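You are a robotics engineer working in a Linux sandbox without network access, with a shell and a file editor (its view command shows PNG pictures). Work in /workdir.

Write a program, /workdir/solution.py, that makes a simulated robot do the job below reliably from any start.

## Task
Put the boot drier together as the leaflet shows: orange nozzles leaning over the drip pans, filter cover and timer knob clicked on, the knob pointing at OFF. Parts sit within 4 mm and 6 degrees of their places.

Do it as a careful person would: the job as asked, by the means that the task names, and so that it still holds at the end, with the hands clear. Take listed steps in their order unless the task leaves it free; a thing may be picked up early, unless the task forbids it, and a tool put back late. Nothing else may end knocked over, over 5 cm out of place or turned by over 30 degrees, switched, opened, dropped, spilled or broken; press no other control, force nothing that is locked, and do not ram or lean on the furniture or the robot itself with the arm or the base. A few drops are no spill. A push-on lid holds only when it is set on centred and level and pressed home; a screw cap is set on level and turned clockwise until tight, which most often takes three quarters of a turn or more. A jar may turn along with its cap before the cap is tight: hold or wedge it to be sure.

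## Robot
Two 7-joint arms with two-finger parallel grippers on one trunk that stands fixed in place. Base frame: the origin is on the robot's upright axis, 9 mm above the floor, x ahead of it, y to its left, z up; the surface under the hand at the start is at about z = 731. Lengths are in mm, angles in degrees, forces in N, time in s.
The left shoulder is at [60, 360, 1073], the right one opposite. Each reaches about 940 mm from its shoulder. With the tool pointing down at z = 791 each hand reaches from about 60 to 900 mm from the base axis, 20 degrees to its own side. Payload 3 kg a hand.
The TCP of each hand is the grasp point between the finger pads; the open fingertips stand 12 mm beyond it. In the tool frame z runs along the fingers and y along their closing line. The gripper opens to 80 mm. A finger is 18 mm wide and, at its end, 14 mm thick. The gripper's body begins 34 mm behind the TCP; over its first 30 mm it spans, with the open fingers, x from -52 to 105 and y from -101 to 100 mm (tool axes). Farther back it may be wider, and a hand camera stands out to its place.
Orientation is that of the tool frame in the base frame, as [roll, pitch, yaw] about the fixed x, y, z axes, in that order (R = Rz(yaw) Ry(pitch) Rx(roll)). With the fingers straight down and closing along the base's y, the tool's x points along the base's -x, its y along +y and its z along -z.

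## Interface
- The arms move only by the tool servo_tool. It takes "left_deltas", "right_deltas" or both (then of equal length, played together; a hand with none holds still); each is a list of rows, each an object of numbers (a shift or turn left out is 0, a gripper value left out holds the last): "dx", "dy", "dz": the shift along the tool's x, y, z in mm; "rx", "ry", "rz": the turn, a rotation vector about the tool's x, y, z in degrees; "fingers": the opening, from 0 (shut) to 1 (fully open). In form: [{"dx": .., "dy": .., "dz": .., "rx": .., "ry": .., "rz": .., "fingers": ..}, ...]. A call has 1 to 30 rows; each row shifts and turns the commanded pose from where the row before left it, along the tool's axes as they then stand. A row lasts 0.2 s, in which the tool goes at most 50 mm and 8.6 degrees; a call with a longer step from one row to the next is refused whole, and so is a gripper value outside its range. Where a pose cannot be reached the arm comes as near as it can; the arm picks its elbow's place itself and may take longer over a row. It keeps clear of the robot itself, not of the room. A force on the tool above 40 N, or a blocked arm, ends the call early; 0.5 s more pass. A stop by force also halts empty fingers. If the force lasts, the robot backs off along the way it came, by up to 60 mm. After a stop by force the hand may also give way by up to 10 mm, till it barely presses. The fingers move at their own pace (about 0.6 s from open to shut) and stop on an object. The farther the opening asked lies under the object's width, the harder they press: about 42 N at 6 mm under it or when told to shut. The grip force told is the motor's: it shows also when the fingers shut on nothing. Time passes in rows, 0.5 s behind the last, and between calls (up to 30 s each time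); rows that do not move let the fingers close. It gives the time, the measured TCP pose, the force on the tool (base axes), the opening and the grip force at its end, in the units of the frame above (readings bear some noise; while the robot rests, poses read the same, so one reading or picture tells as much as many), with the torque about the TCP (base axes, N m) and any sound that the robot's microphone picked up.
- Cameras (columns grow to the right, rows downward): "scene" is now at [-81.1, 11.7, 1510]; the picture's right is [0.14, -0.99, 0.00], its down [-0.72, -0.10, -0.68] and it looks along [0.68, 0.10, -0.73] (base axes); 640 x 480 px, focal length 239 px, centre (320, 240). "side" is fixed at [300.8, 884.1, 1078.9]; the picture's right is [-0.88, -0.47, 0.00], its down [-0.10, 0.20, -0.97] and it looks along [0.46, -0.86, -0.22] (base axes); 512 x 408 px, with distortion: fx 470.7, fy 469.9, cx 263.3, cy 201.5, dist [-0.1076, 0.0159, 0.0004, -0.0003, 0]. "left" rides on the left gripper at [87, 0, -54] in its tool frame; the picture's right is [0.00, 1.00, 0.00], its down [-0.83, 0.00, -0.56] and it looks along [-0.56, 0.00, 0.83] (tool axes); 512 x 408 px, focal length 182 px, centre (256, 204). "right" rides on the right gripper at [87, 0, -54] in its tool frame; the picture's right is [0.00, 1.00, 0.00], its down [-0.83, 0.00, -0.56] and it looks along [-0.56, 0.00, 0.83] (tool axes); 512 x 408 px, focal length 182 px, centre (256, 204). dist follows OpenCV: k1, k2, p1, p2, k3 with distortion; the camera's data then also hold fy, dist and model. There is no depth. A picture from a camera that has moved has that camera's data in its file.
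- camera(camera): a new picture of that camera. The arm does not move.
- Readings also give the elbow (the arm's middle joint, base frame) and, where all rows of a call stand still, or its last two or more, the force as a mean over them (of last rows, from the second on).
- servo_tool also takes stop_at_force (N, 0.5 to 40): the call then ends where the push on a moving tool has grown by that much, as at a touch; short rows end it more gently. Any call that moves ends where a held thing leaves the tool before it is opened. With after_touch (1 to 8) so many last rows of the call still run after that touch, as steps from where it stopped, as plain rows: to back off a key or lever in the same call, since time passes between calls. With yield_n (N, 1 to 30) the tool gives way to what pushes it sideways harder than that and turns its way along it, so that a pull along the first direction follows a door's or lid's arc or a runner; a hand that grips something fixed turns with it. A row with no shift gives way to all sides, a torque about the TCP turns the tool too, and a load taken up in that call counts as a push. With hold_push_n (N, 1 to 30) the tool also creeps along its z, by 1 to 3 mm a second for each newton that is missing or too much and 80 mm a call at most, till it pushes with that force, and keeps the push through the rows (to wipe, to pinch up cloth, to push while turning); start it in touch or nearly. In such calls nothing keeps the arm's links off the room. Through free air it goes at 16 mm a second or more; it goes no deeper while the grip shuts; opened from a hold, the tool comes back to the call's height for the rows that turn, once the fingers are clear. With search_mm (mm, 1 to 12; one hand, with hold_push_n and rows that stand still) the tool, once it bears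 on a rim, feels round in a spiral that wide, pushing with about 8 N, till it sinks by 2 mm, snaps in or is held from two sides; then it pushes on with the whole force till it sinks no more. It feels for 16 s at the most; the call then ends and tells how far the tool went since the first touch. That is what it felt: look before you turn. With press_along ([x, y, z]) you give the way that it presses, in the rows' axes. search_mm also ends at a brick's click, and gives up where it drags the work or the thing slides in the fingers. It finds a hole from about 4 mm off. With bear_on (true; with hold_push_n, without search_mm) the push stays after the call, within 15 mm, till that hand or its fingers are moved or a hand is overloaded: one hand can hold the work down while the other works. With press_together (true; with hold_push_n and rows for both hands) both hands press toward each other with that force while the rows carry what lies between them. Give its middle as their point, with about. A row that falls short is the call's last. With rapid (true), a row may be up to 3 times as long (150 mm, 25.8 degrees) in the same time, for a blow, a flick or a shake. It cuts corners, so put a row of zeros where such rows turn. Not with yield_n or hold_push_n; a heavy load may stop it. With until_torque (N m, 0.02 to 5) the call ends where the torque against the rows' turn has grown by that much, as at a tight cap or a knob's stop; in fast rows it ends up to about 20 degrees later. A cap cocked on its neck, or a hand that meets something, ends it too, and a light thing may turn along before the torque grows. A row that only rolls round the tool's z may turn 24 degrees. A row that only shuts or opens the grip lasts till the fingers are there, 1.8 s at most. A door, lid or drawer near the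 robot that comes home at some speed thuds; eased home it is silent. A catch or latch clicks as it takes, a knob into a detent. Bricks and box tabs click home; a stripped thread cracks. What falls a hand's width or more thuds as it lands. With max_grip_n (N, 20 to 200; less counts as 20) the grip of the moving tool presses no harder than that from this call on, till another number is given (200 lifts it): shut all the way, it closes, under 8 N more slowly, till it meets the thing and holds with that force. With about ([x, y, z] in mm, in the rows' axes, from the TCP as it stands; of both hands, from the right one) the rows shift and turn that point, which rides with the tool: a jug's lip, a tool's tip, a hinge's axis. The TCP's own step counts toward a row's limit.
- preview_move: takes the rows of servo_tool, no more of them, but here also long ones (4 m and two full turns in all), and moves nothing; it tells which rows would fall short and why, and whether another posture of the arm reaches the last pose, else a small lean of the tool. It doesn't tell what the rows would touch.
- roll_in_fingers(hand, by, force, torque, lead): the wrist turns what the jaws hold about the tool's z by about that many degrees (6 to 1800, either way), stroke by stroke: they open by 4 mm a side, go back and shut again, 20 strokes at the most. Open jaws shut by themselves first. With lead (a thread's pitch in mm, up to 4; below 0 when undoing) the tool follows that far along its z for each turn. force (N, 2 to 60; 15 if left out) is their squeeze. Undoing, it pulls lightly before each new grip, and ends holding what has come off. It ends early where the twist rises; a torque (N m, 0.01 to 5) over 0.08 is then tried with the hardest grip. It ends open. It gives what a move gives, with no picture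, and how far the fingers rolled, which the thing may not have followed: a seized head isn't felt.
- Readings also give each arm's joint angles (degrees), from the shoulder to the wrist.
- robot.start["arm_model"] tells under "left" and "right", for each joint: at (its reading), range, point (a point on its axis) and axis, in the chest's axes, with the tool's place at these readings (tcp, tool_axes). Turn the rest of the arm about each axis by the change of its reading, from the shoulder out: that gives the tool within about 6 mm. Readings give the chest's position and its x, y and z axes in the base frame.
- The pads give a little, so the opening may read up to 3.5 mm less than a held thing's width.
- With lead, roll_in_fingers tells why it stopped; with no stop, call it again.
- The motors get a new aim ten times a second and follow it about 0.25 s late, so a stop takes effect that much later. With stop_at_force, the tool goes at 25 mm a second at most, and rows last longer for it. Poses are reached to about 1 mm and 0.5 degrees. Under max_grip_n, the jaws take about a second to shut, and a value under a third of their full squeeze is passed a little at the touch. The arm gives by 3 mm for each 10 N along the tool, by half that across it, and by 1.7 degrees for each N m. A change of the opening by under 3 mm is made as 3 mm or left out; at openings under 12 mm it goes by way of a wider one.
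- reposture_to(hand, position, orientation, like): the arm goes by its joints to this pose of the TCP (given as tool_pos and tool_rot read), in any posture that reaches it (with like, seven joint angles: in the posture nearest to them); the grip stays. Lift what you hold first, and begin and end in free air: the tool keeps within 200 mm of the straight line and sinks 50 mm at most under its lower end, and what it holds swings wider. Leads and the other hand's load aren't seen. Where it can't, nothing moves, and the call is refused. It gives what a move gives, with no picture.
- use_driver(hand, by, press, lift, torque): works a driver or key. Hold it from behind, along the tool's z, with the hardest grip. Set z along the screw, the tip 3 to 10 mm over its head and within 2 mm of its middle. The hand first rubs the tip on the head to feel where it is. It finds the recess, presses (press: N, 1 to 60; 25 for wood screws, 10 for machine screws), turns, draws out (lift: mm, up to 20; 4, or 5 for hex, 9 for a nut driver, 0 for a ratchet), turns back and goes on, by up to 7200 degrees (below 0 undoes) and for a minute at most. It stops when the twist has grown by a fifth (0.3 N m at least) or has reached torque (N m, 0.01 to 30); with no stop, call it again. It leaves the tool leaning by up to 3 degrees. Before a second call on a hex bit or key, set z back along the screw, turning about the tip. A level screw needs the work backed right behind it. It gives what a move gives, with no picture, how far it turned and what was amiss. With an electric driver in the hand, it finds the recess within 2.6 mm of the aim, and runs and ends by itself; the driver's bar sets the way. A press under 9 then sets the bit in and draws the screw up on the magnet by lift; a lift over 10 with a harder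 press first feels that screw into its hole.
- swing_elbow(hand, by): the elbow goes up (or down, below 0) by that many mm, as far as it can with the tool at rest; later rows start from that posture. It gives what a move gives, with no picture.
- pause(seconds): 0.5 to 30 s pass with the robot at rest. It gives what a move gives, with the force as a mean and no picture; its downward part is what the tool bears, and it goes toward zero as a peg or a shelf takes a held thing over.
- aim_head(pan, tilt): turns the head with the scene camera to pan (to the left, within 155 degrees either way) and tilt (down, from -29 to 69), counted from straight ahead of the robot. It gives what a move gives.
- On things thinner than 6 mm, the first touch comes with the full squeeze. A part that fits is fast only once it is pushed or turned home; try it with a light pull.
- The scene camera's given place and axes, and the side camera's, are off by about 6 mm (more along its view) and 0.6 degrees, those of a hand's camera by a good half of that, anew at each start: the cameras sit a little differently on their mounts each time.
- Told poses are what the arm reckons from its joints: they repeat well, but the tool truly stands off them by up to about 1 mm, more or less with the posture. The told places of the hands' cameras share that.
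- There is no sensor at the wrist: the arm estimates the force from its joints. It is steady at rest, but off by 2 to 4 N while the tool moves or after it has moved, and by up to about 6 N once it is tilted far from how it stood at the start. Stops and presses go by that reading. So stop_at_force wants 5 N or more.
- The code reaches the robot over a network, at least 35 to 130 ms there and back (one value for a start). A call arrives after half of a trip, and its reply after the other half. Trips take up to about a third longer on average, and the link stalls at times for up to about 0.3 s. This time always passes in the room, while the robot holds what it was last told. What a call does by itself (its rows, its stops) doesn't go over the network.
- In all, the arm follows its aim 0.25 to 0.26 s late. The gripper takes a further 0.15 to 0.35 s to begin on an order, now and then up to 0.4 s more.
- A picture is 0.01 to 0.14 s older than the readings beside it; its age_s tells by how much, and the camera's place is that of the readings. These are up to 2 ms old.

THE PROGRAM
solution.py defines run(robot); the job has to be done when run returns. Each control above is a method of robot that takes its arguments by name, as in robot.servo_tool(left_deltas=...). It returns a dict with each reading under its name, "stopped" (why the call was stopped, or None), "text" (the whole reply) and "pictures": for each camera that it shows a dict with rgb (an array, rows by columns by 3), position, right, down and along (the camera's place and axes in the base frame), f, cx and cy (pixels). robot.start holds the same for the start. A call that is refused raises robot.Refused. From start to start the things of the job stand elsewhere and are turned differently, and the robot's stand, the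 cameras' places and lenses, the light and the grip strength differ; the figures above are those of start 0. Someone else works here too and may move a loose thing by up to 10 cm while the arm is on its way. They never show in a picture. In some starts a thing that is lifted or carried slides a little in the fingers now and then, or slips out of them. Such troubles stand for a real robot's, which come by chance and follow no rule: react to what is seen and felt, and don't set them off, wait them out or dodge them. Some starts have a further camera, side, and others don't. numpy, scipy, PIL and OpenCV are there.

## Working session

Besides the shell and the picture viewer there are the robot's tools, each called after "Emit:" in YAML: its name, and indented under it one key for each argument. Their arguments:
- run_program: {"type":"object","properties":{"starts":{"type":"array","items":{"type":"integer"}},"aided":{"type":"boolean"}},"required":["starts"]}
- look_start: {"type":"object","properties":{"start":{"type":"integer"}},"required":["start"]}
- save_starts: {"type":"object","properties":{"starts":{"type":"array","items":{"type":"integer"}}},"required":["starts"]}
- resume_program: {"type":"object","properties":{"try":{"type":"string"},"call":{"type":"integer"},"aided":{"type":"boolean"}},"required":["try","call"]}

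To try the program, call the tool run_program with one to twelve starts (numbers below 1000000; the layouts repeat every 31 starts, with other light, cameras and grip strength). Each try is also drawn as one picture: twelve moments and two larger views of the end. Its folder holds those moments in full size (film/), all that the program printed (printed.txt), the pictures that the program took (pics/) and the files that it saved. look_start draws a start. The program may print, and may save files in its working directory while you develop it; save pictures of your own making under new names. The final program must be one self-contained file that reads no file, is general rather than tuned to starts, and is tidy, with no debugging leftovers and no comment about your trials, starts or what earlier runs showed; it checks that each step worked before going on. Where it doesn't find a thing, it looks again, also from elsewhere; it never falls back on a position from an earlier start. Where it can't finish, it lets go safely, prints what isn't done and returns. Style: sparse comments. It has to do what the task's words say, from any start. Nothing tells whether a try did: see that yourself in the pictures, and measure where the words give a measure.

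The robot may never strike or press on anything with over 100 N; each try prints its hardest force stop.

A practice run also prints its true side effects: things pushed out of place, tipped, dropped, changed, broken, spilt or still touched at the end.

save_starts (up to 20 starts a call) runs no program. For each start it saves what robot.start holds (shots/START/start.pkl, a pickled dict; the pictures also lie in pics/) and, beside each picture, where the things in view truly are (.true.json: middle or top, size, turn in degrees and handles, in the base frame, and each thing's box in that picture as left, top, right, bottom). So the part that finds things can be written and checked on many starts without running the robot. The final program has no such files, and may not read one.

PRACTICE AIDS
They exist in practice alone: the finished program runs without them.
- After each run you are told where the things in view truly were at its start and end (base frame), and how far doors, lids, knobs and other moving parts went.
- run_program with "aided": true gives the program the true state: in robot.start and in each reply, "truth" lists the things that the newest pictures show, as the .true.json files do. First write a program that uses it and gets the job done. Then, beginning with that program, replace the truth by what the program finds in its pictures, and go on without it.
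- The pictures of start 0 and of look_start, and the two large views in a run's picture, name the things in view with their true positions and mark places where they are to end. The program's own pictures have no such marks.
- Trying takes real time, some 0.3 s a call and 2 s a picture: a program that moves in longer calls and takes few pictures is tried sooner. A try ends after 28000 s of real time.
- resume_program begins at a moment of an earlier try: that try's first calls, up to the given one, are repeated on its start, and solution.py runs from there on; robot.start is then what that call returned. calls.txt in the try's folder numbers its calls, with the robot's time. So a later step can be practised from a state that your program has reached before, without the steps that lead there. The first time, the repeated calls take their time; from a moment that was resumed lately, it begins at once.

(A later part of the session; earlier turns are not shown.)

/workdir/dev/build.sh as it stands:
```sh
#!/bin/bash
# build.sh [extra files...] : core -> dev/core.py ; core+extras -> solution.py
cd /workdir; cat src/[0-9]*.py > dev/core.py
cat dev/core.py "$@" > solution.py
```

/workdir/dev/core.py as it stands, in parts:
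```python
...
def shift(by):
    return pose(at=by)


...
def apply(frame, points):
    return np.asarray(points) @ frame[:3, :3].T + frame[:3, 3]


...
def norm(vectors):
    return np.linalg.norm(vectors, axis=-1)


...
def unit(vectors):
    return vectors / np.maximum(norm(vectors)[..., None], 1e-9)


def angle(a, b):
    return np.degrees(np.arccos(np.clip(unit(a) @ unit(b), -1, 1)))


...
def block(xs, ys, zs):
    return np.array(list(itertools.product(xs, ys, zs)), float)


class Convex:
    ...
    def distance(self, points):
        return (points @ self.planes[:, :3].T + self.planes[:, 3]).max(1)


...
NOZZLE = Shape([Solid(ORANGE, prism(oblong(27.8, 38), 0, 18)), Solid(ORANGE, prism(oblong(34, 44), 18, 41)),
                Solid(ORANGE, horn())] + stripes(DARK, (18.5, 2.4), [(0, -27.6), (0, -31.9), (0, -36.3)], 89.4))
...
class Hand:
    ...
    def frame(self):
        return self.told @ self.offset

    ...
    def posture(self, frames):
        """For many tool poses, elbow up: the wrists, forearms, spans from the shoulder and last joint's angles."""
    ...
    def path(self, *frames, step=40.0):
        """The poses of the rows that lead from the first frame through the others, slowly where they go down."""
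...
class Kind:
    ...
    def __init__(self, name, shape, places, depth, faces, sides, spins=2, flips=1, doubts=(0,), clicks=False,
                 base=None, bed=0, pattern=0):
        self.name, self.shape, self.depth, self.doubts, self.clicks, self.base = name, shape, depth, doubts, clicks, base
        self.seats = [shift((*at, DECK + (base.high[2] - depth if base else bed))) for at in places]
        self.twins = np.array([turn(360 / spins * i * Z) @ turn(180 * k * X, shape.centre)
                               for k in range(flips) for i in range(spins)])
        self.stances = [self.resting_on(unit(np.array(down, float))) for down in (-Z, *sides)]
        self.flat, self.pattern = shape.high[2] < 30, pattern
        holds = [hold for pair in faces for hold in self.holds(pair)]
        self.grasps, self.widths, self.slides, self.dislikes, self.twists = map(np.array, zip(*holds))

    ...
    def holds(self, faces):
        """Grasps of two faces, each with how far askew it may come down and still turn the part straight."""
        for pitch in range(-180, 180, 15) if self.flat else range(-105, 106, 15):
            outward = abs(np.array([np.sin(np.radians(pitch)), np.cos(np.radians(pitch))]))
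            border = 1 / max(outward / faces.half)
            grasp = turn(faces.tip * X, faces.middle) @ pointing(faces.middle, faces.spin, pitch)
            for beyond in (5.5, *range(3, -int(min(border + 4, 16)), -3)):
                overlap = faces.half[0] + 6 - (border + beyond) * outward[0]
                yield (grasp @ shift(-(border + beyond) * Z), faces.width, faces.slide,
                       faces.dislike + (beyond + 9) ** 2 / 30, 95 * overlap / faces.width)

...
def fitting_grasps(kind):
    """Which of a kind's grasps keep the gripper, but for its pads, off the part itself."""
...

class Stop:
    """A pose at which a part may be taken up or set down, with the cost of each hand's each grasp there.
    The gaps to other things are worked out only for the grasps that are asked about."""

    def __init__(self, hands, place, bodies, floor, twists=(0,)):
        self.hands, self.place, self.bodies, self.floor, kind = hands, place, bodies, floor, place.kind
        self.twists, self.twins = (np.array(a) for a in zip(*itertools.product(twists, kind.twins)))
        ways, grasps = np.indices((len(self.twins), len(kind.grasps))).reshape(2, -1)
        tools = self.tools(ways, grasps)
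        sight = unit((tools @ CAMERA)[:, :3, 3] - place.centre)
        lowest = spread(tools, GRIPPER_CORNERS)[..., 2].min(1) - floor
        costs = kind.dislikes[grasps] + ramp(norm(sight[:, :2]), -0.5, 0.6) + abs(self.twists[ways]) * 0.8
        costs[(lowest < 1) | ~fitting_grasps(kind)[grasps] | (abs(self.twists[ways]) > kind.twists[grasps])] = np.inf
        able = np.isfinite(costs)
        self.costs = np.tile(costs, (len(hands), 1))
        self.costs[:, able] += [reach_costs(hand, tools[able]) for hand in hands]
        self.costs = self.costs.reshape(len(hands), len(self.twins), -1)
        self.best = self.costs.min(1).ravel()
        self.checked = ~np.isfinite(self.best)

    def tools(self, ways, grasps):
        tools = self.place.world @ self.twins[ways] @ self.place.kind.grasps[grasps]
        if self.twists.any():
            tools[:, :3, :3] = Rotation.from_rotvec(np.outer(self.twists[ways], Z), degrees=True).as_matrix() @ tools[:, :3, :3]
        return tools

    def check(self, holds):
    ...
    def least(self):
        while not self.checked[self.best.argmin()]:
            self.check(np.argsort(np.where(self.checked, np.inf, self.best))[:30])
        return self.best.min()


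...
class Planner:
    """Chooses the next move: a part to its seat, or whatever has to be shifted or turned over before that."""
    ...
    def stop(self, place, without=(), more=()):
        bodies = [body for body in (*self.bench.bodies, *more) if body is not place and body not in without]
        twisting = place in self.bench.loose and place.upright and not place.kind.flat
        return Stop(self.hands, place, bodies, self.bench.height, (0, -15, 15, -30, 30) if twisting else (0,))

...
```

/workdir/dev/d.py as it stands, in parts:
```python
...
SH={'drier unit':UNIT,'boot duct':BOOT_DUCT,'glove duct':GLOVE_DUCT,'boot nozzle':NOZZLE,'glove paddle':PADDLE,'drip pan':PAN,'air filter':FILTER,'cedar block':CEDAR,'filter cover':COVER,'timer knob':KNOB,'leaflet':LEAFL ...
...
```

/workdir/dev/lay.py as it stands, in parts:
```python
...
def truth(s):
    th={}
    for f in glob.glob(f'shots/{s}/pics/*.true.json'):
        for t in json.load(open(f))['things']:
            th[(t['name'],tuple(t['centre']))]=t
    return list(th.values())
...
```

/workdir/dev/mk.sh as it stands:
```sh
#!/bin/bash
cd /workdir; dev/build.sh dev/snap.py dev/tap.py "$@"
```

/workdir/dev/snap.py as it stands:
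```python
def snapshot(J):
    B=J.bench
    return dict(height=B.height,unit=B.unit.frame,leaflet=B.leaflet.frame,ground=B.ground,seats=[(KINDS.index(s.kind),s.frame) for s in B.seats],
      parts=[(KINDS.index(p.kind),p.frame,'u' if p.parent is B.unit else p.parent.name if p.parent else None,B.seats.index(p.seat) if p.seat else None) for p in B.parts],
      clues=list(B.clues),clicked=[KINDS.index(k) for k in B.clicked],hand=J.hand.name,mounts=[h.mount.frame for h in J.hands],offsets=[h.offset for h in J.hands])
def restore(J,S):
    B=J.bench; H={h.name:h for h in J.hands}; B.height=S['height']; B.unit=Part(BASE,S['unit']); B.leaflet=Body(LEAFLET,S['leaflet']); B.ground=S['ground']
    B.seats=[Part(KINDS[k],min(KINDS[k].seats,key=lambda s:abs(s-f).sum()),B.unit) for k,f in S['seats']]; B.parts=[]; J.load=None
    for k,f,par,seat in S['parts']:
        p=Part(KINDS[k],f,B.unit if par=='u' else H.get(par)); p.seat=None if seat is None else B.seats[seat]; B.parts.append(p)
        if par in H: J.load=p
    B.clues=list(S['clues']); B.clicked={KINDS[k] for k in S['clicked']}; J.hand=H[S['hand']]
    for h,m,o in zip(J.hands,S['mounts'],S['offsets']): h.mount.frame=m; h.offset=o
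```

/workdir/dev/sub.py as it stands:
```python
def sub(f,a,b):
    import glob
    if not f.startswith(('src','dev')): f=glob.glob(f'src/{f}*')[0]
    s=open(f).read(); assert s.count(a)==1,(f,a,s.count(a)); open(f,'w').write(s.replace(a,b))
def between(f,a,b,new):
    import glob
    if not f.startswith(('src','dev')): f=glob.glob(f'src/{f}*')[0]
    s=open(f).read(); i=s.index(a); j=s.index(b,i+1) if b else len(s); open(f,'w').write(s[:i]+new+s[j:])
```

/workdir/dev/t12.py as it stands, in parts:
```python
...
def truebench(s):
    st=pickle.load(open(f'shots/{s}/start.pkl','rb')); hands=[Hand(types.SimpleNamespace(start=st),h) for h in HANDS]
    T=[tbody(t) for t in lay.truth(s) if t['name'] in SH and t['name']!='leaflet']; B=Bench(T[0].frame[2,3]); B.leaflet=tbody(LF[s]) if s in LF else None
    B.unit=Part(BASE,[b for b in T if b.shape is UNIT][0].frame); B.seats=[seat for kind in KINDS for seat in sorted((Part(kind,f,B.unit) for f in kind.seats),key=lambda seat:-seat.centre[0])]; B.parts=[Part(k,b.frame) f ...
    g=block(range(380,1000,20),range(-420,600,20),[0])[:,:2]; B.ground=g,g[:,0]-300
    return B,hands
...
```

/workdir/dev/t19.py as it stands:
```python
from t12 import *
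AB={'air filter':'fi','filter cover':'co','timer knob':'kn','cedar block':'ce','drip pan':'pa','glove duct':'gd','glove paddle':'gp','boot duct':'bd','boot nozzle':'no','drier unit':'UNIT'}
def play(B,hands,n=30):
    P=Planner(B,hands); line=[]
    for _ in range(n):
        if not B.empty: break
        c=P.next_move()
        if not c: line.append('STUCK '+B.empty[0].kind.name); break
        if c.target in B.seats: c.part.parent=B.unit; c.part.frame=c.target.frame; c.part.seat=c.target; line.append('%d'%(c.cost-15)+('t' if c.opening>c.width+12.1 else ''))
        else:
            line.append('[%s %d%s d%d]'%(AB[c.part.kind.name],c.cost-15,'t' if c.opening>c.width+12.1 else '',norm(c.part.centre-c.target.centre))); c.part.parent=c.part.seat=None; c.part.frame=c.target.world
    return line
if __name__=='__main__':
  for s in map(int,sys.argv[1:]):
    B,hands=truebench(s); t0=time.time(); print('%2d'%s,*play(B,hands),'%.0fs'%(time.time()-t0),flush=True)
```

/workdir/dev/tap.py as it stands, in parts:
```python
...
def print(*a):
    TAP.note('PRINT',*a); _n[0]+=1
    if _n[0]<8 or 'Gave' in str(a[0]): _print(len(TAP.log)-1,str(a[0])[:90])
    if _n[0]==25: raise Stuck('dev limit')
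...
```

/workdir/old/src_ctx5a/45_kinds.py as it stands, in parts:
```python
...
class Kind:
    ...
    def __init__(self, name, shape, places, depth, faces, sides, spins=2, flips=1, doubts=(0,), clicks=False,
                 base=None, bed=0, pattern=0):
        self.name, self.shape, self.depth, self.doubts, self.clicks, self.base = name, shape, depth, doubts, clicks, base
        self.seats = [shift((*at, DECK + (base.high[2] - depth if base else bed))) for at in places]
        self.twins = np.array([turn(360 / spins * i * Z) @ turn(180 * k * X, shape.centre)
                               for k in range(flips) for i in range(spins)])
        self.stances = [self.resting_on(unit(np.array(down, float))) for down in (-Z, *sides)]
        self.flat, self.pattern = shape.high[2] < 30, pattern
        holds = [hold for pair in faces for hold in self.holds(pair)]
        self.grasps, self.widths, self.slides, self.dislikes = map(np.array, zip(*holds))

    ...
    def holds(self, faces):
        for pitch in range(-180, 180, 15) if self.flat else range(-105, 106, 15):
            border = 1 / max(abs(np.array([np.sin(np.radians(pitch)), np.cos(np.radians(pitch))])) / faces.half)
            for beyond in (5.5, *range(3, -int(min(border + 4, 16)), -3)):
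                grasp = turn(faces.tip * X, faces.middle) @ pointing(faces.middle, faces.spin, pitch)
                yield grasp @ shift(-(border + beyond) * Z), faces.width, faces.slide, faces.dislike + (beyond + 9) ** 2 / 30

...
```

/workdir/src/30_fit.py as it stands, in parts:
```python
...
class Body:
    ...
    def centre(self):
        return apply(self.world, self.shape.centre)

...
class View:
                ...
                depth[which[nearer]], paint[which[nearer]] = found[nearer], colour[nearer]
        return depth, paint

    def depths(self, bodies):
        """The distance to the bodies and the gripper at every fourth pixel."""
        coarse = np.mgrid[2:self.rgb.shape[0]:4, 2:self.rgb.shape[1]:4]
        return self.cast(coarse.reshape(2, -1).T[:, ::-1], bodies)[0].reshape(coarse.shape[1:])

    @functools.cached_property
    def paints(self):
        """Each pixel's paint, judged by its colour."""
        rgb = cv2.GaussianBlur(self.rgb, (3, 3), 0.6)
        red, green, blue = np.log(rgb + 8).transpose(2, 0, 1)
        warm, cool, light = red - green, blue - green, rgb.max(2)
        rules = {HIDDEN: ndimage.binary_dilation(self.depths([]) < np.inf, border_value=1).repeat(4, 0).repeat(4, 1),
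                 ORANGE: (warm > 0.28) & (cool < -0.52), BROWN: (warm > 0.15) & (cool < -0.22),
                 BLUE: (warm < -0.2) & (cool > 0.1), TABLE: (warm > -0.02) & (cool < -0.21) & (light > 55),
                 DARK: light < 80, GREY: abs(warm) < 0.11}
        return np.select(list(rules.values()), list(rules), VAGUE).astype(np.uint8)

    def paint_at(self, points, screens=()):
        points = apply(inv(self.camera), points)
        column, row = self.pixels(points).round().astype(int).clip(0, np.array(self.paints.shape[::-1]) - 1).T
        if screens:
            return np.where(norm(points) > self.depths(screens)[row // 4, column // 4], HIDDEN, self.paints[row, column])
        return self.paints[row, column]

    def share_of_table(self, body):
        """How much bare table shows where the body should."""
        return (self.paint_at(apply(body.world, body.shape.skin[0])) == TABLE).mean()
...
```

```bash
cd /workdir && export OMP_NUM_THREADS=1 && cat > dev/t40.py <<'E'
from t19 import *
B,hands=truebench(int(sys.argv[1])); print(play(B,hands))
print('unit',B.unit.centre.round(), np.degrees(np.arctan2(B.unit.frame[1,0],B.unit.frame[0,0])).round())
P=Planner(B,hands)
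for p in B.loose:
    print(p.kind.name,p.centre.round(),[norm(p.centre-h.shoulder).round() for h in hands],'free',Stop(hands,p,[],B.height,(0,-15,15,-30,30)).least(),'now',P.stop(p).least())
for s in B.empty: print('seat',s.centre.round(),P.stop(s).least())
E
python dev/t40.py 0
```

```text
['15', '3', '10', '28', '13', '13', '3', '11', '5', '13', '8', '[bd 32 d278]', '16', '[no 30 d306]', '5', 'STUCK boot nozzle']
unit [802. 125. 766.] -91.0
boot nozzle [967. 296. 776.] [np.float64(956.0), np.float64(1158.0)] free inf now inf
seat [835.  14. 905.] 4.387770236885521
```

```bash
cd /workdir && export OMP_NUM_THREADS=1 && cat > dev/t41.py <<'E'
from t19 import *
import core
B,hands=truebench(0)
p=max([p for p in B.parts if p.shape is NOZZLE],key=lambda p:p.centre[0]); k=p.kind
print('yaw',np.degrees(np.arctan2(p.frame[1,0],p.frame[0,0])))
fit=fitting_grasps(k).copy(); tw=k.twists.copy()
fitting_grasps(k)[:]=True; k.twists[:]=100
S=Stop(hands,p,[],B.height,(0,-15,15,-30,30)); S.check(np.arange(len(S.best)))
c=S.costs[0]
for i in np.argsort(c.ravel())[:25]:
    w,g=divmod(i,c.shape[1])
    if c[w,g]==np.inf: break
    t=S.tools([w],[g])[0]
    print('cost %.0f twist %d max %.0f fit %s width %d lean %.0f'%(c[w,g],S.twists[w],tw[g],fit[g],k.widths[g],angle(t[:3,2],-Z)),k.grasps[g][:3,3].round(),'span',hands[0].posture(t[None])[2].round())
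E
python dev/t41.py; ls runs | grep -E "start0$|start31$|start62$|start93$"
```

```text
yaw -45.0
cost 55 twist -30 max 12 fit True width 31 lean 45 [ -0. -37.  82.] span [715.]
cost 57 twist -30 max 6 fit True width 31 lean 45 [ -0. -39.  84.] span [714.]
cost 57 twist -30 max 12 fit True width 31 lean 45 [ -0. -37.  82.] span [715.]
cost 59 twist -30 max 6 fit True width 31 lean 45 [ -0. -39.  84.] span [714.]
008_start0
009_start0
013_start0
```

```bash
cd /workdir && export OMP_NUM_THREADS=1 && cat dev/d.py dev/lay.py | head -70; cat dev/ev.py; cat dev/ex.sh; dev/ex.sh 016_108 0 1000 170 | grep -n -i -B3 -A6 "proper" | tail -40
```

```text
import sys; sys.path.insert(0,'/workdir/dev')
from core import *
import core
from util import tile
import pickle,time,glob,types
np.set_printoptions(precision=2,suppress=True,linewidth=190)
SH={'drier unit':UNIT,'boot duct':BOOT_DUCT,'glove duct':GLOVE_DUCT,'boot nozzle':NOZZLE,'glove paddle':PADDLE,'drip pan':PAN,'air filter':FILTER,'cedar block':CEDAR,'filter cover':COVER,'timer knob':KNOB,'leaflet':LEAFLET}
NM={id(v):k for k,v in SH.items()}
def tbody(t):
    sh=SH[t['name']]; b=Body(sh,shift([*t['centre'][:2],t['foot_top_z'][0]])@turn(Z*t['yaw'])@shift(-sh.centre*[1,1,0])); b.name=t['name']; return b
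def readlog(d):
    L=pickle.load(open(d+'/log.pkl','rb'))
    for n,k,r in L:
        for p in r['pictures'].values(): p['rgb']=cv2.imdecode(p['rgb'],1)
    return L
class Fake:
    Refused=type('Refused',(Exception,),{})
    def __init__(s,L): s.L=L; s.start=L[0][2]; s.i=0
    def __getattr__(s,name):
        def call(**kw):
            s.i+=1
            assert s.L[s.i][0]==name,(s.i,name,s.L[s.i][0])
            return s.L[s.i][2]
        return call
def load(d):
    L=readlog(d); f=Fake(L); hands={h:Hand(f,h) for h in HANDS}; views=[]; th={}
    for i,(n,k,r) in enumerate(L):
        if len(views)<8:
            for t in r.get('truth') or []:
                if t['name'] in SH: th[t['name'],tuple(t['centre'])]=t
        if n=='camera': f.i=i-2; v=hands[k['camera']].look(); v.call=i; v.truth=r.get('truth'); views.append(v)
    return [tbody(t) for t in th.values()],list(hands.values()),views
def draw(view,bodies,scene,k=3,crop=None,pad=8):
    im=cv2.resize(np.clip(view.rgb[:,:,::-1],0,255).astype(np.uint8),None,fx=k,fy=k,interpolation=cv2.INTER_CUBIC)
    for b in bodies:
        pts,px,n,_,_=view.outline(b)
        if not len(px): continue
        vis=view.cast(px,scene)[0]>norm(apply(view.seen(b),pts))-3
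        for q in px[vis]: cv2.circle(im,tuple(((q+.5)*k*16-8).astype(int)),14,(0,255,0),-1,cv2.LINE_AA,4)
    if crop is not None:
        px=view.pixels(apply(view.seen(crop),crop.shape.corners)); a=np.maximum(px.min(0)-pad,0)*k; b=(px.max(0)+pad)*k
        im=im[int(a[1]):int(b[1]),int(a[0]):int(b[0])]
    return im[::-1,::-1].copy()
exec(open('/workdir/dev/snap.py').read())
class Run:
    def __init__(s,d):
        s.d=d=d if '/' in d else 'runs/%s_start%s'%tuple(d.split('_')); s.L=pickle.load(open(d+'/log.pkl','rb')); s.S=pickle.load(open(d+'/states.pkl','rb')); s.f=Fake(s.L); s.J=Job(s.f); s.B=s.J.bench
    def state(s,call,tag=None):
        k=max((k for k in s.S if k[0]<=call and tag in (None,k[1])),key=first); restore(s.J,s.S[k]); return s.B
    def view(s,call):
        n,k,r=s.L[call]; h=s.J.hands[HANDS.index(k['camera'])]
        for p in r['pictures'].values():
            if p['rgb'].ndim<3: p['rgb']=cv2.imdecode(p['rgb'],1)
        s.f.i=call-2; v=h.look(); v.call=call; v.truth=r.get('truth'); return v
    def views(s,a,b): return [s.view(i) for i in range(a,min(b+1,len(s.L))) if s.L[i][0]=='camera']
    def post(s,call):
        v=s.view(call); s.state(call,'post'); v.frame=v.hand.frame; return v
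    def part(s,name,v): return min([b for b in s.B.parts+[s.B.unit] if name in b.kind.name],key=lambda b:norm(b.centre-v.frame[:3,3]))
def crop(v,b,scene,size=330,pad=10,marks=True):
    px=v.pixels(apply(v.seen(b),b.shape.corners)); c=(px.min(0)+px.max(0))/2; h=(px.max(0)-px.min(0)).max()/2+pad; k=size/2/h
    M=np.array([[-k,0,size/2+k*c[0]],[0,-k,size/2+k*c[1]]]); im=cv2.warpAffine(np.clip(v.rgb[:,:,::-1],0,255).astype(np.uint8),M,(size,size),flags=cv2.INTER_CUBIC); P=lambda q:tuple((M@np.r_[q,1]).round().astype(int))
    if marks:
        for q in v.outline(b)[1]: cv2.circle(im,P(q),1,(0,255,0),-1)
        t=Trace(v,b,scene,2)
        for q,w,l in zip(t.found,t.weight,t.length): cv2.circle(im,P(q),2,(255,0,0) if w>l/3 else (0,0,255),-1)
    return im
import json,glob,pickle,numpy as np,cv2
def truth(s):
    th={}
    for f in glob.glob(f'shots/{s}/pics/*.true.json'):
import pickle,sys,glob,numpy as np,re
SE={'air filter':([(-30,-42)],2,180),'filter cover':([(-30,-42)],0,180),'timer knob':([(40,-46)],0,360),'cedar block':([(0,8)],0,1),'drip pan':([(-105,-38),(105,-38)],0,180),'glove duct':([(-38,54),(38,54)],0,180),'glove paddle':([(-38,54),(38,54)],39,180),'boot duct':([(-110,48),(110,48)],0,180),'boot nozzle':([(-110,35),(110,35)],77,360)}
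for d in sorted(sum((glob.glob(f'runs/{a}*') for a in sys.argv[1:]),[])):
    L=pickle.load(open(d+'/log.pkl','rb')); txt=open(d+'/log.txt').read()
    T=max([r.get('truth') or [] for n,k,r in L if n=='camera'][-4:][::-1],key=len)
    out=[]
    U=[t for t in T if t['name']=='drier unit']
    for t in T if U else []:
        if t['name'] in SE:
            u=U[0]; a=np.radians(u['yaw']); R=np.array([[np.cos(a),np.sin(a)],[-np.sin(a),np.cos(a)]]); p=R@(np.array(t['centre'][:2])-u['centre'][:2]); S,z,m=SE[t['name']]
            e=min(np.linalg.norm(p-s) for s in S); dz=t['foot_top_z'][0]-u['foot_top_z'][0]-52.3-z; dy=(t['yaw']-u['yaw']+m/2)%m-m/2
            if e>2.5 or abs(dz)>2.5 or abs(dy)>2.5 or min(t['tilt'],180-t['tilt'])>2 or t['tilt']>90 or t['name']=='timer knob': out.append('%s %.1f z%.1f y%d t%d'%(t['name'],e,dz,dy,t['tilt']))
    print(d[5:],len(L),'calls',L[-1][2].get('clock'),'s',txt.count('CARRY'),'carries',txt.count('SLID'),'slid?',len(T),out[:3])
    P=re.findall(r'(\d+) PRINT (.*)',txt)
    for n,p in P[:8]+P[8:][-1:]: print('     ',n,p[:150])
    if 'Traceback' in txt: print(txt[-400:])
#!/bin/bash
r=${1%_*}; s=${1#*_}; awk -v a=$2 -v b=$3 '$1>=a && $1<=b' /workdir/runs/${r}_start$s/log.txt | cut -c1-${4:-170}; echo
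98-254 CARRY boot duct left cost 86 w 44 71.0 at [934.  93. 786.] lean 45 45 [480. 100. 786.] [17.1 -0.  97.1]
99-261    see [-0.5 -0.9 -1.3] bd97 no80
100-263    grip 0.0 31.0 [ 0.3 -0.3  1.4]
101:265 PRINT no proper hold on the boot duct
102-278    see [-0.8 -0.9 -0.8] U73 pa90 gp92 gd83 co77 ce69 gd81 no78 kn65
103-278    FOUND [('bd', [953.0, 86.0, 786.0], [0.0, -0.0, 1.0], (3, 0))] missing [] 1.1s
104-278    FOUND [] missing [] 0.0s
105-278 CARRY glove paddle left cost 22 w 16.6 28.6 at [892. 211. 784.] lean 30 30 seat [-4.7  0.  78.2]
106-281    see [ 0.5  0.3 -1.4] gp95 no96 bd93
107-283    grip 15.9 41.2 [-0.8 -2.  -1.8]
```

```bash
cd /workdir && cat src/50_bench.py; cat dev/tap.py
```

```text
# ---------------------------------------------------------------- what stands on the table

TABLE_SPAN = (250, -650), (1050, 800)
FACES = unit(np.array([face for face in block((-1, 0, 1), (-1, 0, 1), (0, 1)) if face.any()]))


def distances(points, bodies, reach):
    """How far points are from the bodies and from all that lies under them, up to the reach."""
    out = np.zeros(len(points)) + reach
    for body in bodies:
        world = body.world
        corners = apply(world, body.shape.corners)
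        near = np.flatnonzero(points[:, 2] - out < corners[:, 2].max())
        beside = np.maximum(corners.min(0)[:2] - points[near, :2], points[near, :2] - corners.max(0)[:2])
        near = near[np.maximum(*beside.T) < out[near]]
        faces = apply(turn(heading(world[:3, abs(world[2, :3]).argmin()]) * Z), FACES)
        extent = faces @ points[near].T
        for solid in body.shape.solids if len(near) else []:
            limits = (apply(world, solid.outer.corners) @ faces.T).max(0)
            out[near] = np.minimum(out[near], (extent - limits[:, None]).max(0))
    return out


class Bench:
    """The table, the unit, the leaflet and the parts, as far as pictures have shown them."""

    def __init__(self, height):
        self.height, self.unit, self.leaflet, self.ground = height, None, None, None
        self.parts, self.seats, self.clicked = [], [], set()
        self.losses, self.clues, self.refusals, self.unit_lost = [], [], [], False

    @property
    def bodies(self):
        return [body for body in (self.unit, self.leaflet) if body] + self.parts

    @property
    def loose(self):
        return [part for part in self.parts if part.parent is None]

    @property
    def empty(self):
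        return [seat for seat in self.seats if all(part.seat is not seat for part in self.parts)]

    @property
    def missing(self):
        return [kind for kind in KINDS for _ in kind.seats[sum(p.kind is kind for p in self.parts):]]

    @property
    def lacking(self):
        """The kind of thing for want of which the next step can't be done, if any."""
        return BASE if self.unit_lost else next((seat.kind for seat in self.empty[:1] if seat.kind in self.missing), None)

    def stack(self, seat):
        """The seated parts on the same spot of the deck as a seat, from the bottom up."""
        parts = [part for part in self.parts if part.seat and norm((part.seat.frame - seat.frame)[:2, 3]) < 1]
        return sorted(parts, key=lambda part: self.seats.index(part.seat))

    def topmost(self, part):
        return self.stack(part.seat)[-1] if part.seat else part

    def aim(self, target):
        """Where a part has to go; a seat on a duct goes by how that duct stands."""
        if target in self.seats and target.kind.base and self.stack(target):
            duct = self.stack(target)[0]
            return duct.world @ inv(duct.seat.frame) @ target.frame
        return target.world

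    def lose(self, thing):
        self.parts = [part for part in self.parts if part is not thing]
        self.unit_lost |= thing is self.unit
        self.clues.append(thing.centre)
        self.losses.append((thing.kind, thing.centre))

    def refused_at(self, seat):
        """Where a part keeps failing to go in, the one under it has to be set in anew."""
        self.refusals.append(seat)
        for part in self.stack(seat) if self.refusals.count(seat) % 2 == 0 else []:
            part.attach(None)
            part.seat = None

    def confirms(self, thing, share):
        """Whether this share of its contour shows a thing to be there; less will do after false alarms."""
        alarms = sum(1 if norm(at - thing.centre) < 5 else 0.2 for kind, at in self.losses if kind is thing.kind)
        return share > (0.6 if thing in self.loose else 0.45) * 0.75 ** alarms

    def fast(self, part):
        return part.seat and self.topmost(part).kind in self.clicked

    def seat_of(self, part):
        """The empty seat in which a part sits, having clicked there if it has to."""
        for seat in self.empty:
            away, turned = part.kind.miss(part.world, seat.world)
            sits = away < 6 if part.kind in self.clicked else away < 3 and turned < 4.5 and not part.kind.clicks
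            if seat.kind is part.kind and sits:
                return seat
        return None

    def settle(self, part):
        part.seat = self.seat_of(part)
        if part.seat:
            part.attach(self.unit)
            part.frame = max(part.frame @ part.kind.twins, key=np.trace)
        return part.seat

    def floor(self, views):
        return Volume(views, (200, -800, self.height + 10), (1300, 950, self.height + 11), 4)

    def survey(self, views):
        mounts = list({view.mount: 0 for view in views})
        for mount in mounts:
            find_fingers([view for view in views if view.mount is mount])
        floor = self.floor(views)
        self.unit = self.best_fit(views, Part(BASE, shift(-10 * Z) @ floor.footprint(UNIT)), (0, 180),
                                  (FREE, FREE, 15, 0.1, 0.1, FREE), (8, 5, 3, 2))[1]
        self.seats = [seat for kind in KINDS for seat in
                      sorted((Part(kind, frame, self.unit) for frame in kind.seats), key=lambda seat: -seat.centre[0])]
        self.height = self.unit.frame[2, 3]
        floor.clear([self.unit])
        self.leaflet = Body(LEAFLET, floor.footprint(LEAFLET))
        self.leaflet.frame[2, 3] = self.height
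        fit(views, [self.leaflet], [Unknown(self.leaflet, ON_TABLE)], self.bodies, (6, 3))
        self.ground = floor.table_top()
        for _ in range(2):
            self.seek(views, *TABLE_SPAN)
            things = [self.unit] + self.parts
            unknowns = [Unknown(mount, (2, 2, 2, 0.4, 0.4, 0.4)) for mount in mounts]
            unknowns += [Unknown(thing, (FREE, FREE, 3, 0.05, 0.05, FREE)) for thing in things]
            fit(views, things, unknowns, self.bodies, (3, 2))
            self.height = np.median([thing.frame[2, 3] for thing in things])
            for thing in things:
                thing.frame[2, 3] = self.height

    def leeway(self, thing, unsure):
        if thing is self.unit:
            return Unknown(thing, np.multiply((1, 1, 0.001, 0.001, 0.001, 0.5), 10 if unsure else 1))
        if thing.parent and not thing.seat:
            return Unknown(thing, (1, 0.3, 0.08, 0.15, 0.04, 0.3), (0, 0, 0))
        spread = ((2, 2, 1, 1.5, 1.5, 3) if unsure else (0.5, 0.5, 0.1, 0.2, 0.2, 1) if thing.seat
                  else (1.5, 1.5, 0.05, 0.1, 0.1, 3) if thing.upright else (1.5, 1.5, 0.2, 0.5, 0.5, 3))
        return Unknown(thing, spread, apply(thing.frame, thing.shape.centre))

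    def update(self, views, unsure=()):
        """Refits the things that the pictures show well, and the pictures' own places.
        Gives the share of each such thing's contour that was found."""
        def shown(thing):
            near = [view for view in views if norm(thing.centre - view.camera[:3, 3]) < 330 + thing.shape.radius]
            length = sum(Trace(view, thing, self.bodies, 1).length.sum() for view in near)
            return length > (450 if thing is self.unit else 40)

        things = list(filter(shown, [self.unit] + self.parts))
        unknowns = [self.leeway(thing, thing in unsure) for thing in things]
        traces = fit(views, things, unknowns + [Unknown(view, (1.5, 1.5, 1.5, 0.2, 0.2, 0.2)) for view in views],
                     self.bodies, (5, 3, 2, 1.5))
        shares = {thing: support(traces, thing)[0] for thing in things}
        for unknown in unknowns:
            if shares[unknown.thing] < 0.45:
                unknown.thing.frame = unknown.start
        return shares

    def refit_slid(self, view, part, before, share):
        """Fits a held part afresh in case it has slid in the fingers; gives the better share of contour found."""
        found, usual = [(share + 0.04, part.frame)], Trace(view, part, self.bodies, 1).length.sum()
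        starts = block(range(-14, 15, 7), range(-24, 25, 12), range(-6, 19, 6))
        for count, start in enumerate(sorted(starts, key=lambda start: norm(start * (1, 0.6, 0.8)))):
            if count > 8 and max(found, key=first)[0] > 0.7:
                break
            part.frame = shift(start * (1, 0, 1)) @ turn(start * Y) @ before
            unknown = Unknown(part, (1.5, 0.3, 3, 0.3, 0.7, 0.5), (0, 0, 0))
            share, length = support(fit([view], [part], [unknown], self.bodies, (7, 4, 2, 1.5)), part)
            slid = part.frame @ inv(before)
            unlikely = norm(turn_of(slid)) / 100 + norm(slid[:3, 3]) / 200 + view.share_of_table(part)
            found.append((share * min(1.1 * length / max(usual, 1), 1) - unlikely, part.frame))
        share, part.frame = max(found, key=first)
        return share

    def find_unit(self, views, floor):
        """Fits the unit from where it was and from where its colours show."""
        frame = floor.footprint(UNIT)
        frame[2, 3] = self.unit.frame[2, 3]
        found = []
        for self.unit.frame in (self.unit.frame, frame, frame @ turn(180 * Z)):
            share = self.best_fit(views, self.unit, (0,), (FREE, FREE, 0.01, 0.01, 0.01, FREE), (12, 8, 5, 3, 2))[0]
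            found.append((share, self.unit.frame))
        self.unit.frame = max(found, key=first)[1]

    def best_fit(self, views, body, spins, spread=ON_TABLE, reaches=(4, 2)):
        """Fits the body from each of the spins; gives the best share of contour found, and the body so posed."""
        start, centre, found = body.frame, body.centre, []
        for spin in spins:
            body.frame = turn(spin * Z, centre) @ start
            traces = fit(views, [body], [Unknown(body, spread, centre)], list({*self.bodies, body}), reaches)
            found.append((support(traces, body)[0], body.frame))
        share, body.frame = max(found, key=first)
        return share, body

    def review(self, views, low, high):
        """Checks the things against new pictures of a stretch of the table, and looks there for those that are gone."""
        shares = self.update(views)
        if not self.confirms(self.unit, shares.get(self.unit, 1)):
            self.find_unit(views, self.floor(views))
            shares = self.update(views)
        self.unit_lost = not self.confirms(self.unit, shares.get(self.unit, 1))
        for part in self.loose if self.unit_lost else self.parts:
            if not self.confirms(part, shares.get(part, 1)) and not self.fast(part):
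                self.lose(part)
        found = []
        while new := self.seek(views, low, high, fallen=True):
            found += new
        return found

    def guesses(self, views, volume, kind, fallen):
        """Fits of a kind of part to the likeliest places, each with the share of its contour that was found."""
        stances = [shift(self.height * Z) @ stance for stance in kind.stances[:None if fallen else 1]]
        for frame in volume.proposals(kind.shape, stances, 6)[:8]:
            part = Part(kind, frame)
            yield self.best_fit(views, part, *((kind.doubts, ON_TABLE) if part.upright else ((0,), LYING)))
        for frame in volume.tumbled(kind.shape, 8) if fallen else []:
            share, part = self.best_fit(views, Part(kind, frame), (0,), [FREE] * 6, (5, 3, 2))
            yield 0.85 * share, part
        for seat in self.empty if fallen else []:
            if seat.kind is kind:
                share, part = self.best_fit(views, Part(kind, seat.world), (0,), (0.5, 0.5, 0.5, 0.5, 0.5, 1))
                coloured = np.concatenate([view.shows_colour_of(part, self.bodies) for view in views])
                if coloured.sum() > 0.7 * len(coloured):
                    yield share, part

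    def seek(self, views, low, high, fallen=False):
        """Looks for the missing parts in a stretch of the table; gives those found."""
        if not self.missing:
            return []
        volume = Volume(views, (*low, self.height + 2), (*high, self.height + (190 if fallen else 105)), 4, self.bodies)
        volume.clear(self.bodies)
        guesses, known = [], len(self.parts)
        for kind in dict.fromkeys(self.missing):
            judge = volume.judge(kind.shape)
            for share, part in self.guesses(views, volume, kind, fallen):
                sits = self.seat_of(part) and self.confirms(part, share - 0.1)
                guesses.append((share * (1 if sits else judge(part.frame[None])[0]), part))
        for merit, part in sorted(guesses, key=first, reverse=True):
            inside = distances(apply(part.frame, part.shape.skin[0]), self.parts[known:], 1) < 0
            if merit > 0.3 and part.kind in self.missing and inside.mean() < 0.15:
                self.parts.append(part)
                part.right_way_up = 5 * part.world[2, 2] if fallen else np.inf
                read_marks(views, part, self.bodies)
                self.settle(part)
        return self.parts[known:]



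import pickle as _pickle, time as _time, traceback as _tb
class Tap:
    """dev only: records every call"""
    def __init__(s, robot):
        s.r=robot; s.start=robot.start; s.Refused=robot.Refused; s.log=[]; s.add('start',{},robot.start); s.truth=robot.start.get('truth'); s.f=open('log.txt','w'); s.states={}
    def add(s,n,k,r):
        r=dict(r); r['pictures']={c:dict(p,rgb=cv2.imencode('.png',p['rgb'])[1]) for c,p in r.get('pictures',{}).items()}; s.log.append((n,k,r))
    def __getattr__(s, name):
        def call(**kw):
            r=getattr(s.r,name)(**kw); s.add(name,kw,r)
            if r.get('truth'): s.truth=r['truth']
            if r.get('heard') or (r['stopped'] and 'as much as was asked' not in r['stopped']): s.note('   !',r.get('heard',''),(r['stopped'] or '')[15:90],*[r[k] for k in r if 'first touch' in k])
            return r
        return call
    def note(s,*a): _print(len(s.log)-1,*a,file=s.f,flush=True)
    def save(s): _pickle.dump(s.log,open('log.pkl','wb')); _pickle.dump(s.states,open('states.pkl','wb'))
_print=print; TAP=None; JOB=None
_n=[0]
def print(*a):
    TAP.note('PRINT',*a); _n[0]+=1
    if _n[0]<8 or 'Gave' in str(a[0]): _print(len(TAP.log)-1,str(a[0])[:90])
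    if _n[0]==25: raise Stuck('dev limit')
def _wrap(cls,name,before=None,after=None):
    f=getattr(cls,name)
    def g(*a,**k):
        b=before(*a,**k) if before else None
        r=f(*a,**k)
        if after: after(r,b,*a,**k)
        return r
    setattr(cls,name,g)
AB={'air filter':'fi','filter cover':'co','timer knob':'kn','cedar block':'ce','drip pan':'pa','glove duct':'gd','glove paddle':'gp','boot duct':'bd','boot nozzle':'no','drier unit':'U'}
def _lean(f): return round(angle(-Z,f[:3,2]))
_wrap(Job,'carry_out',lambda j,c: TAP.note('DRAG',c.part.kind.name,c.part.centre.round(),c.by.round()) if isinstance(c,Drag) else c and TAP.note('CARRY',c.part.kind.name,c.hand.name,'cost %.0f'%c.cost,'w',c.width,c.opening,'at',c.part.centre.round(),'lean',_lean(c.part.world@c.grasp),_lean(c.target.world@inv(c.held)),'seat' if c.target in j.bench.seats else c.target.centre.round(),inv(c.held)[:3,3].round(1)))
def _upd(r,b,B,views,*a,**k):
    held=[p for p in B.parts if p.parent and not p.seat]
    TAP.note('   see',*[(v.frame-f)[:3,3].round(1) for v,f in zip(views[:1],b[0])],' '.join('%s%d'%(AB[p.kind.name],100*s) for p,s in r.items()),*[('held',(p.frame-b[1][p])[:3,3].round(1).tolist(),turn_of(p.frame@inv(b[1][p])).round(1).tolist()) for p in held])
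_wrap(Bench,'update',lambda B,views,*a,**k:([v.frame for v in views],{p:p.frame for p in B.parts}),_upd)
_wrap(Job,'push_home',lambda j,k,h,s:h(),lambda r,b,j,k,h,s:TAP.note('   push %.1f -> %.1f'%(b,h()),r,j.hand.read('ft_force')))
_wrap(Hand,'grip',None,lambda r,b,h,o,**k: o==0 and TAP.note('   grip',h.opening,h.read('grasp_force'),h.read('ft_force')))
_wrap(Bench,'settle',lambda B,p:min([p.kind.miss(p.world,s.world) for s in B.seats if s.kind is p.kind]),lambda r,b,B,p:b[0]<20 and TAP.note('   settle',AB[p.kind.name],'%.1f %.1f'%b,bool(r)))
_wrap(Bench,'seek',lambda B,*a,**k:(B.parts[:],_time.time()),lambda r,b,B,*a,**k:k.get('fallen') and TAP.note('   FOUND',[(AB[p.kind.name],p.centre.round().tolist(),p.world[2,:3].round(2).tolist(),min([(round(norm(t['centre']-p.centre)),t['tilt']) for t in TAP.truth or [] if t['name']==p.kind.name],default=0)) for p in B.parts if p not in b[0]],'missing',[AB[k.name] for k in B.missing],'%.1fs'%(_time.time()-b[1])))
_wrap(Bench,'refit_slid',None,lambda r,b,B,v,p,f,s:TAP.note('   SLID? %.2f -> %.2f'%(s,r),(p.frame@inv(f))[:3,3].round(1),turn_of(p.frame@inv(f)).round(1)))
def _st(tag): return lambda j,*a,**k:TAP.states.__setitem__((len(TAP.log)-1,tag),snapshot(j))
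_wrap(Job,'observe',_st('pre'),lambda r,b,j,*a,**k:_st('post')(j))
_wrap(Job,'find_missing',_st('loop'),lambda r,b,j,*a,**k:_st('found')(j))
_sr=set_right_way_up
def set_right_way_up(views,p,sc):
    f=p.frame; e=p.right_way_up; _sr(views,p,sc); e<np.inf and TAP.note('   WAYUP',AB[p.kind.name],p.frame is not f,p.world[2,2].round(2),round(e),round(p.right_way_up),[t['tilt'] for t in TAP.truth or [] if t['name']==p.kind.name and norm(t['centre']-p.centre)<20])
_fm=find_mark
def find_mark(views,knob,scene):
    f=knob.frame; r=_fm(views,knob,scene); TAP.note('   mark %.2f %.1f'%(r,turn_of(inv(f)@knob.frame)[2]),'yaw %.1f'%heading(knob.world[:3,0]),[t['yaw'] for t in TAP.truth or [] if t['name']=='timer knob']); return r
_run=run
def run(robot):
    global TAP
    TAP=Tap(robot); np.set_printoptions(suppress=True,linewidth=200)
    try: _run(TAP)
    except Exception: TAP.note(_tb.format_exc()); _print(_tb.format_exc()[-600:])
    finally: TAP.save()
```

```bash
cd /workdir && export OMP_NUM_THREADS=1 && python - <<'E'
import sys; sys.path.insert(0,'dev')
from sub import *
sub('45','self.grasps, self.widths, self.slides, self.dislikes, self.twists = map','self.grasps, self.widths, self.slides, self.dislikes = map')
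sub('45','''        """Grasps of two faces, each with how far askew it may come down and still turn the part straight."""
''','')
sub('45','''                overlap = faces.half[0] + 6 - (border + beyond) * outward[0]
                yield (grasp @ shift(-(border + beyond) * Z), faces.width, faces.slide,
                       faces.dislike + (beyond + 9) ** 2 / 30, 95 * overlap / faces.width)''','''                yield grasp @ shift(-(border + beyond) * Z), faces.width, faces.slide, faces.dislike + (beyond + 9) ** 2 / 30''')
sub('60','''class Stop:''','''@functools.cache
def straightening_grasps(kind, twist):
    """Which grasps, come down askew by the twist, still get both pads on their faces and so turn the part straight."""
    pad = block(range(-9, 10, 2), [0], np.linspace(-5, 12, 10))

    def bears(grasp, aside):
        points = apply(grasp, pad) + aside * np.cross(grasp[:3, 1], Z)
        return min(solid.outer.distance(points).min() for solid in kind.shape.solids) < -1

    asides = kind.widths / 2 * np.tan(np.radians(abs(twist))) + 6
    return np.array([not twist or (bears(grasp, aside) and bears(grasp, -aside)) for grasp, aside in zip(kind.grasps, asides)])


class Stop:''')
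sub('60','''        costs[(lowest < 1) | ~fitting_grasps(kind)[grasps] | (abs(self.twists[ways]) > kind.twists[grasps])] = np.inf
''','''        holding = np.concatenate([fitting_grasps(kind) & straightening_grasps(kind, twist) for twist in self.twists])
        costs[(lowest < 1) | ~holding] = np.inf
''')
E
dev/mk.sh; python dev/t19.py 0 9 15; cat dev/lay.py | head -14; ls shots/43/pics; du -sh shots runs; df -h . | tail -1
```

```text
 0 15 3 10 28 13 13 3 11 [no 72t d425] 5 13 8 [bd 33 d299] 16 5 11 17s
 9 10 6 13 8 13 13 2 0 1 1 1 4 9 47t 20s
15 12 1 11 9 25 12 1 4 2 1 10 1 3 38t 21s
import json,glob,pickle,numpy as np,cv2
def truth(s):
    th={}
    for f in glob.glob(f'shots/{s}/pics/*.true.json'):
        for t in json.load(open(f))['things']:
            th[(t['name'],tuple(t['centre']))]=t
    return list(th.values())
col={'drier unit':(128,128,128),'boot duct':(0,0,0),'boot nozzle':(0,128,255),'glove duct':(80,0,80),'glove paddle':(255,0,0),'drip pan':(0,100,0),'air filter':(200,200,0),'cedar block':(40,80,150),'filter cover':(150,0,255),'timer knob':(0,0,255),'leaflet':(200,200,200)}
if __name__=='__main__':
  ims=[]
  for s in range(31):
    k=0.25
    im=np.full((270,400,3),255,np.uint8)
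    P=lambda x,y:(int((850-y)*k*16),int((1250-x)*k*16))
000_left.json
000_left.png
000_left.true.json
000_right.json
000_right.png
000_right.true.json
000_scene.json
000_scene.png
000_scene.true.json
000_side.json
000_side.png
000_side.true.json
150M	shots
2.4G	runs
/dev/vda        252G  4.1G   78G   5% /
```

Emit:
save_starts:
  starts: [108,200,201,202,203,204,205,206,207,208,209,210,211,212,213,214,215,216,217,218]

```text
shots/108: start.pkl, pics/000_scene.true.json, pics/000_right.true.json, pics/000_left.true.json, pics/000_side.true.json
shots/200: start.pkl, pics/000_scene.true.json, pics/000_right.true.json, pics/000_left.true.json, pics/000_side.true.json
shots/201: start.pkl, pics/000_scene.true.json, pics/000_right.true.json, pics/000_left.true.json, pics/000_side.true.json
shots/202: start.pkl, pics/000_scene.true.json, pics/000_right.true.json, pics/000_left.true.json, pics/000_side.true.json
shots/203: start.pkl, pics/000_scene.true.json, pics/000_right.true.json, pics/000_left.true.json, pics/000_side.true.json
shots/204: start.pkl, pics/000_scene.true.json, pics/000_right.true.json, pics/000_left.true.json, pics/000_side.true.json
shots/205: start.pkl, pics/000_scene.true.json, pics/000_right.true.json, pics/000_left.true.json, pics/000_side.true.json
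shots/206: start.pkl, pics/000_scene.true.json, pics/000_right.true.json, pics/000_left.true.json, pics/000_side.true.json
shots/207: start.pkl, pics/000_scene.true.json, pics/000_right.true.json, pics/000_left.true.json, pics/000_side.true.json
shots/208: start.pkl, pics/000_scene.true.json, pics/000_right.true.json, pics/000_left.true.json, pics/000_side.true.json
shots/209: start.pkl, pics/000_scene.true.json, pics/000_right.true.json, pics/000_left.true.json, pics/000_side.true.json
shots/210: start.pkl, pics/000_scene.true.json, pics/000_right.true.json, pics/000_left.true.json, pics/000_side.true.json
shots/211: start.pkl, pics/000_scene.true.json, pics/000_right.true.json, pics/000_left.true.json, pics/000_side.true.json
shots/212: start.pkl, pics/000_scene.true.json, pics/000_right.true.json, pics/000_left.true.json, pics/000_side.true.json
shots/213: start.pkl, pics/000_scene.true.json, pics/000_right.true.json, pics/000_left.true.json, pics/000_side.true.json
shots/214: start.pkl, pics/000_scene.true.json, pics/000_right.true.json, pics/000_left.true.json, pics/000_side.true.json
shots/215: start.pkl, pics/000_scene.true.json, pics/000_right.true.json, pics/000_left.true.json, pics/000_side.true.json
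shots/216: start.pkl, pics/000_scene.true.json, pics/000_right.true.json, pics/000_left.true.json, pics/000_side.true.json
shots/217: start.pkl, pics/000_scene.true.json, pics/000_right.true.json, pics/000_left.true.json, pics/000_side.true.json
shots/218: start.pkl, pics/000_scene.true.json, pics/000_right.true.json, pics/000_left.true.json, pics/000_side.true.json
```

Emit:
save_starts:
  starts: [219,220,221,222,223,224,225,226,227,228,229,230,231,232,233,234,235,236,237,238]

```text
shots/219: start.pkl, pics/000_scene.true.json, pics/000_right.true.json, pics/000_left.true.json, pics/000_side.true.json
shots/220: start.pkl, pics/000_scene.true.json, pics/000_right.true.json, pics/000_left.true.json, pics/000_side.true.json
shots/221: start.pkl, pics/000_scene.true.json, pics/000_right.true.json, pics/000_left.true.json, pics/000_side.true.json
shots/222: start.pkl, pics/000_scene.true.json, pics/000_right.true.json, pics/000_left.true.json, pics/000_side.true.json
shots/223: start.pkl, pics/000_scene.true.json, pics/000_right.true.json, pics/000_left.true.json, pics/000_side.true.json
shots/224: start.pkl, pics/000_scene.true.json, pics/000_right.true.json, pics/000_left.true.json, pics/000_side.true.json
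shots/225: start.pkl, pics/000_scene.true.json, pics/000_right.true.json, pics/000_left.true.json, pics/000_side.true.json
shots/226: start.pkl, pics/000_scene.true.json, pics/000_right.true.json, pics/000_left.true.json, pics/000_side.true.json
shots/227: start.pkl, pics/000_scene.true.json, pics/000_right.true.json, pics/000_left.true.json, pics/000_side.true.json
shots/228: start.pkl, pics/000_scene.true.json, pics/000_right.true.json, pics/000_left.true.json, pics/000_side.true.json
shots/229: start.pkl, pics/000_scene.true.json, pics/000_right.true.json, pics/000_left.true.json, pics/000_side.true.json
shots/230: start.pkl, pics/000_scene.true.json, pics/000_right.true.json, pics/000_left.true.json, pics/000_side.true.json
shots/231: start.pkl, pics/000_scene.true.json, pics/000_right.true.json, pics/000_left.true.json, pics/000_side.true.json
shots/232: start.pkl, pics/000_scene.true.json, pics/000_right.true.json, pics/000_left.true.json, pics/000_side.true.json
shots/233: start.pkl, pics/000_scene.true.json, pics/000_right.true.json, pics/000_left.true.json, pics/000_side.true.json
shots/234: start.pkl, pics/000_scene.true.json, pics/000_right.true.json, pics/000_left.true.json, pics/000_side.true.json
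shots/235: start.pkl, pics/000_scene.true.json, pics/000_right.true.json, pics/000_left.true.json, pics/000_side.true.json
shots/236: start.pkl, pics/000_scene.true.json, pics/000_right.true.json, pics/000_left.true.json, pics/000_side.true.json
shots/237: start.pkl, pics/000_scene.true.json, pics/000_right.true.json, pics/000_left.true.json, pics/000_side.true.json
shots/238: start.pkl, pics/000_scene.true.json, pics/000_right.true.json, pics/000_left.true.json, pics/000_side.true.json
```

```bash
cd /workdir && export OMP_NUM_THREADS=1 && cat > dev/t42.py <<'E'
from t12 import *
for s in sorted((int(d.split('/')[1]) for d in glob.glob('shots/*')),key=lambda s:(s%31,s)):
    T=lay.truth(s); U=[t for t in T if t['name']=='drier unit'][0]; U0=[t for t in lay.truth(s%31) if t['name']=='drier unit'][0]
    P=[t for t in T if t['name'] in SH and t['name'] not in('leaflet','drier unit')]
    far=max((min(np.hypot(t['centre'][0]-60,t['centre'][1]-y) for y in(-360,360)),t['name'][:6]) for t in P)
    print(('\n%2d:'%s if s<31 else '| %d'%s),*((np.array(U['centre'])-U0['centre']).round().astype(int)[:2].tolist()+[round(U['yaw']-U0['yaw'])] if s>30 else []),'%d%s'%(far[0],far[1][0]+far[1][-1]),'' if len(P)==14 else 'n%d'%len(P),end='')
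E
python dev/t42.py
```

```text
 0: 909bn | 31 -100 -1 0 809bn | 62 0 0 0 909bn | 217 -100 0 0 809bn 
 1: 811bd | 218 0 0 0 811bd 
 2: 831g  | 219 0 0 0 831g  
 3: 883g  | 220 0 0 0 883g  
 4: 806bd | 221 0 0 0 806bd 
 5: 786g  | 222 0 0 0 786g  
 6: 868g  | 223 0 0 0 868g  
 7: 906bd | 224 0 0 0 906bd 
 8: 863bn | 225 0 0 0 863bn | 1000 0 0 0 863bn 
 9: 830bn | 226 0 0 0 830bn 
10: 760bd | 227 0 0 0 760bd 
11: 802bd | 228 0 0 0 802bd 
12: 747g  | 43 0 0 0 747g  | 229 0 0 0 747g  
13: 768g  | 230 0 0 0 768g  
14: 747bn | 200 0 0 0 747bn | 231 53 47 0 790bn 
15: 855bd | 108 47 -53 0 914bd | 201 1 0 0 855bd | 232 1 0 0 855bd 
16: 858bn | 202 0 0 0 858bn | 233 0 0 0 858bn 
17: 863bd | 203 0 0 0 863bd | 234 0 0 0 863bd 
18: 724c  | 49 0 0 0 724c  | 204 0 0 0 724c  | 235 0 0 0 724c  
19: 862g  | 205 0 0 0 862g  | 236 0 0 0 862g  
20: 803bd | 206 0 0 0 803bd | 237 0 0 0 803bd 
21: 865g  | 207 0 0 0 864g  | 238 0 0 0 864g  
22: 814g  | 208 0 0 0 814g  
23: 826bd | 209 0 0 0 826bd 
24: 861g  | 210 0 0 0 861g  
25: 746bn | 211 0 1 0 746bn 
26: 846bd | 212 0 0 0 846bd 
27: 810g  | 213 0 0 0 810g  
28: 872c  | 214 0 0 0 872c  
29: 786bd | 215 0 0 0 786bd 
30: 817g  | 216 0 -1 0 818g  
```

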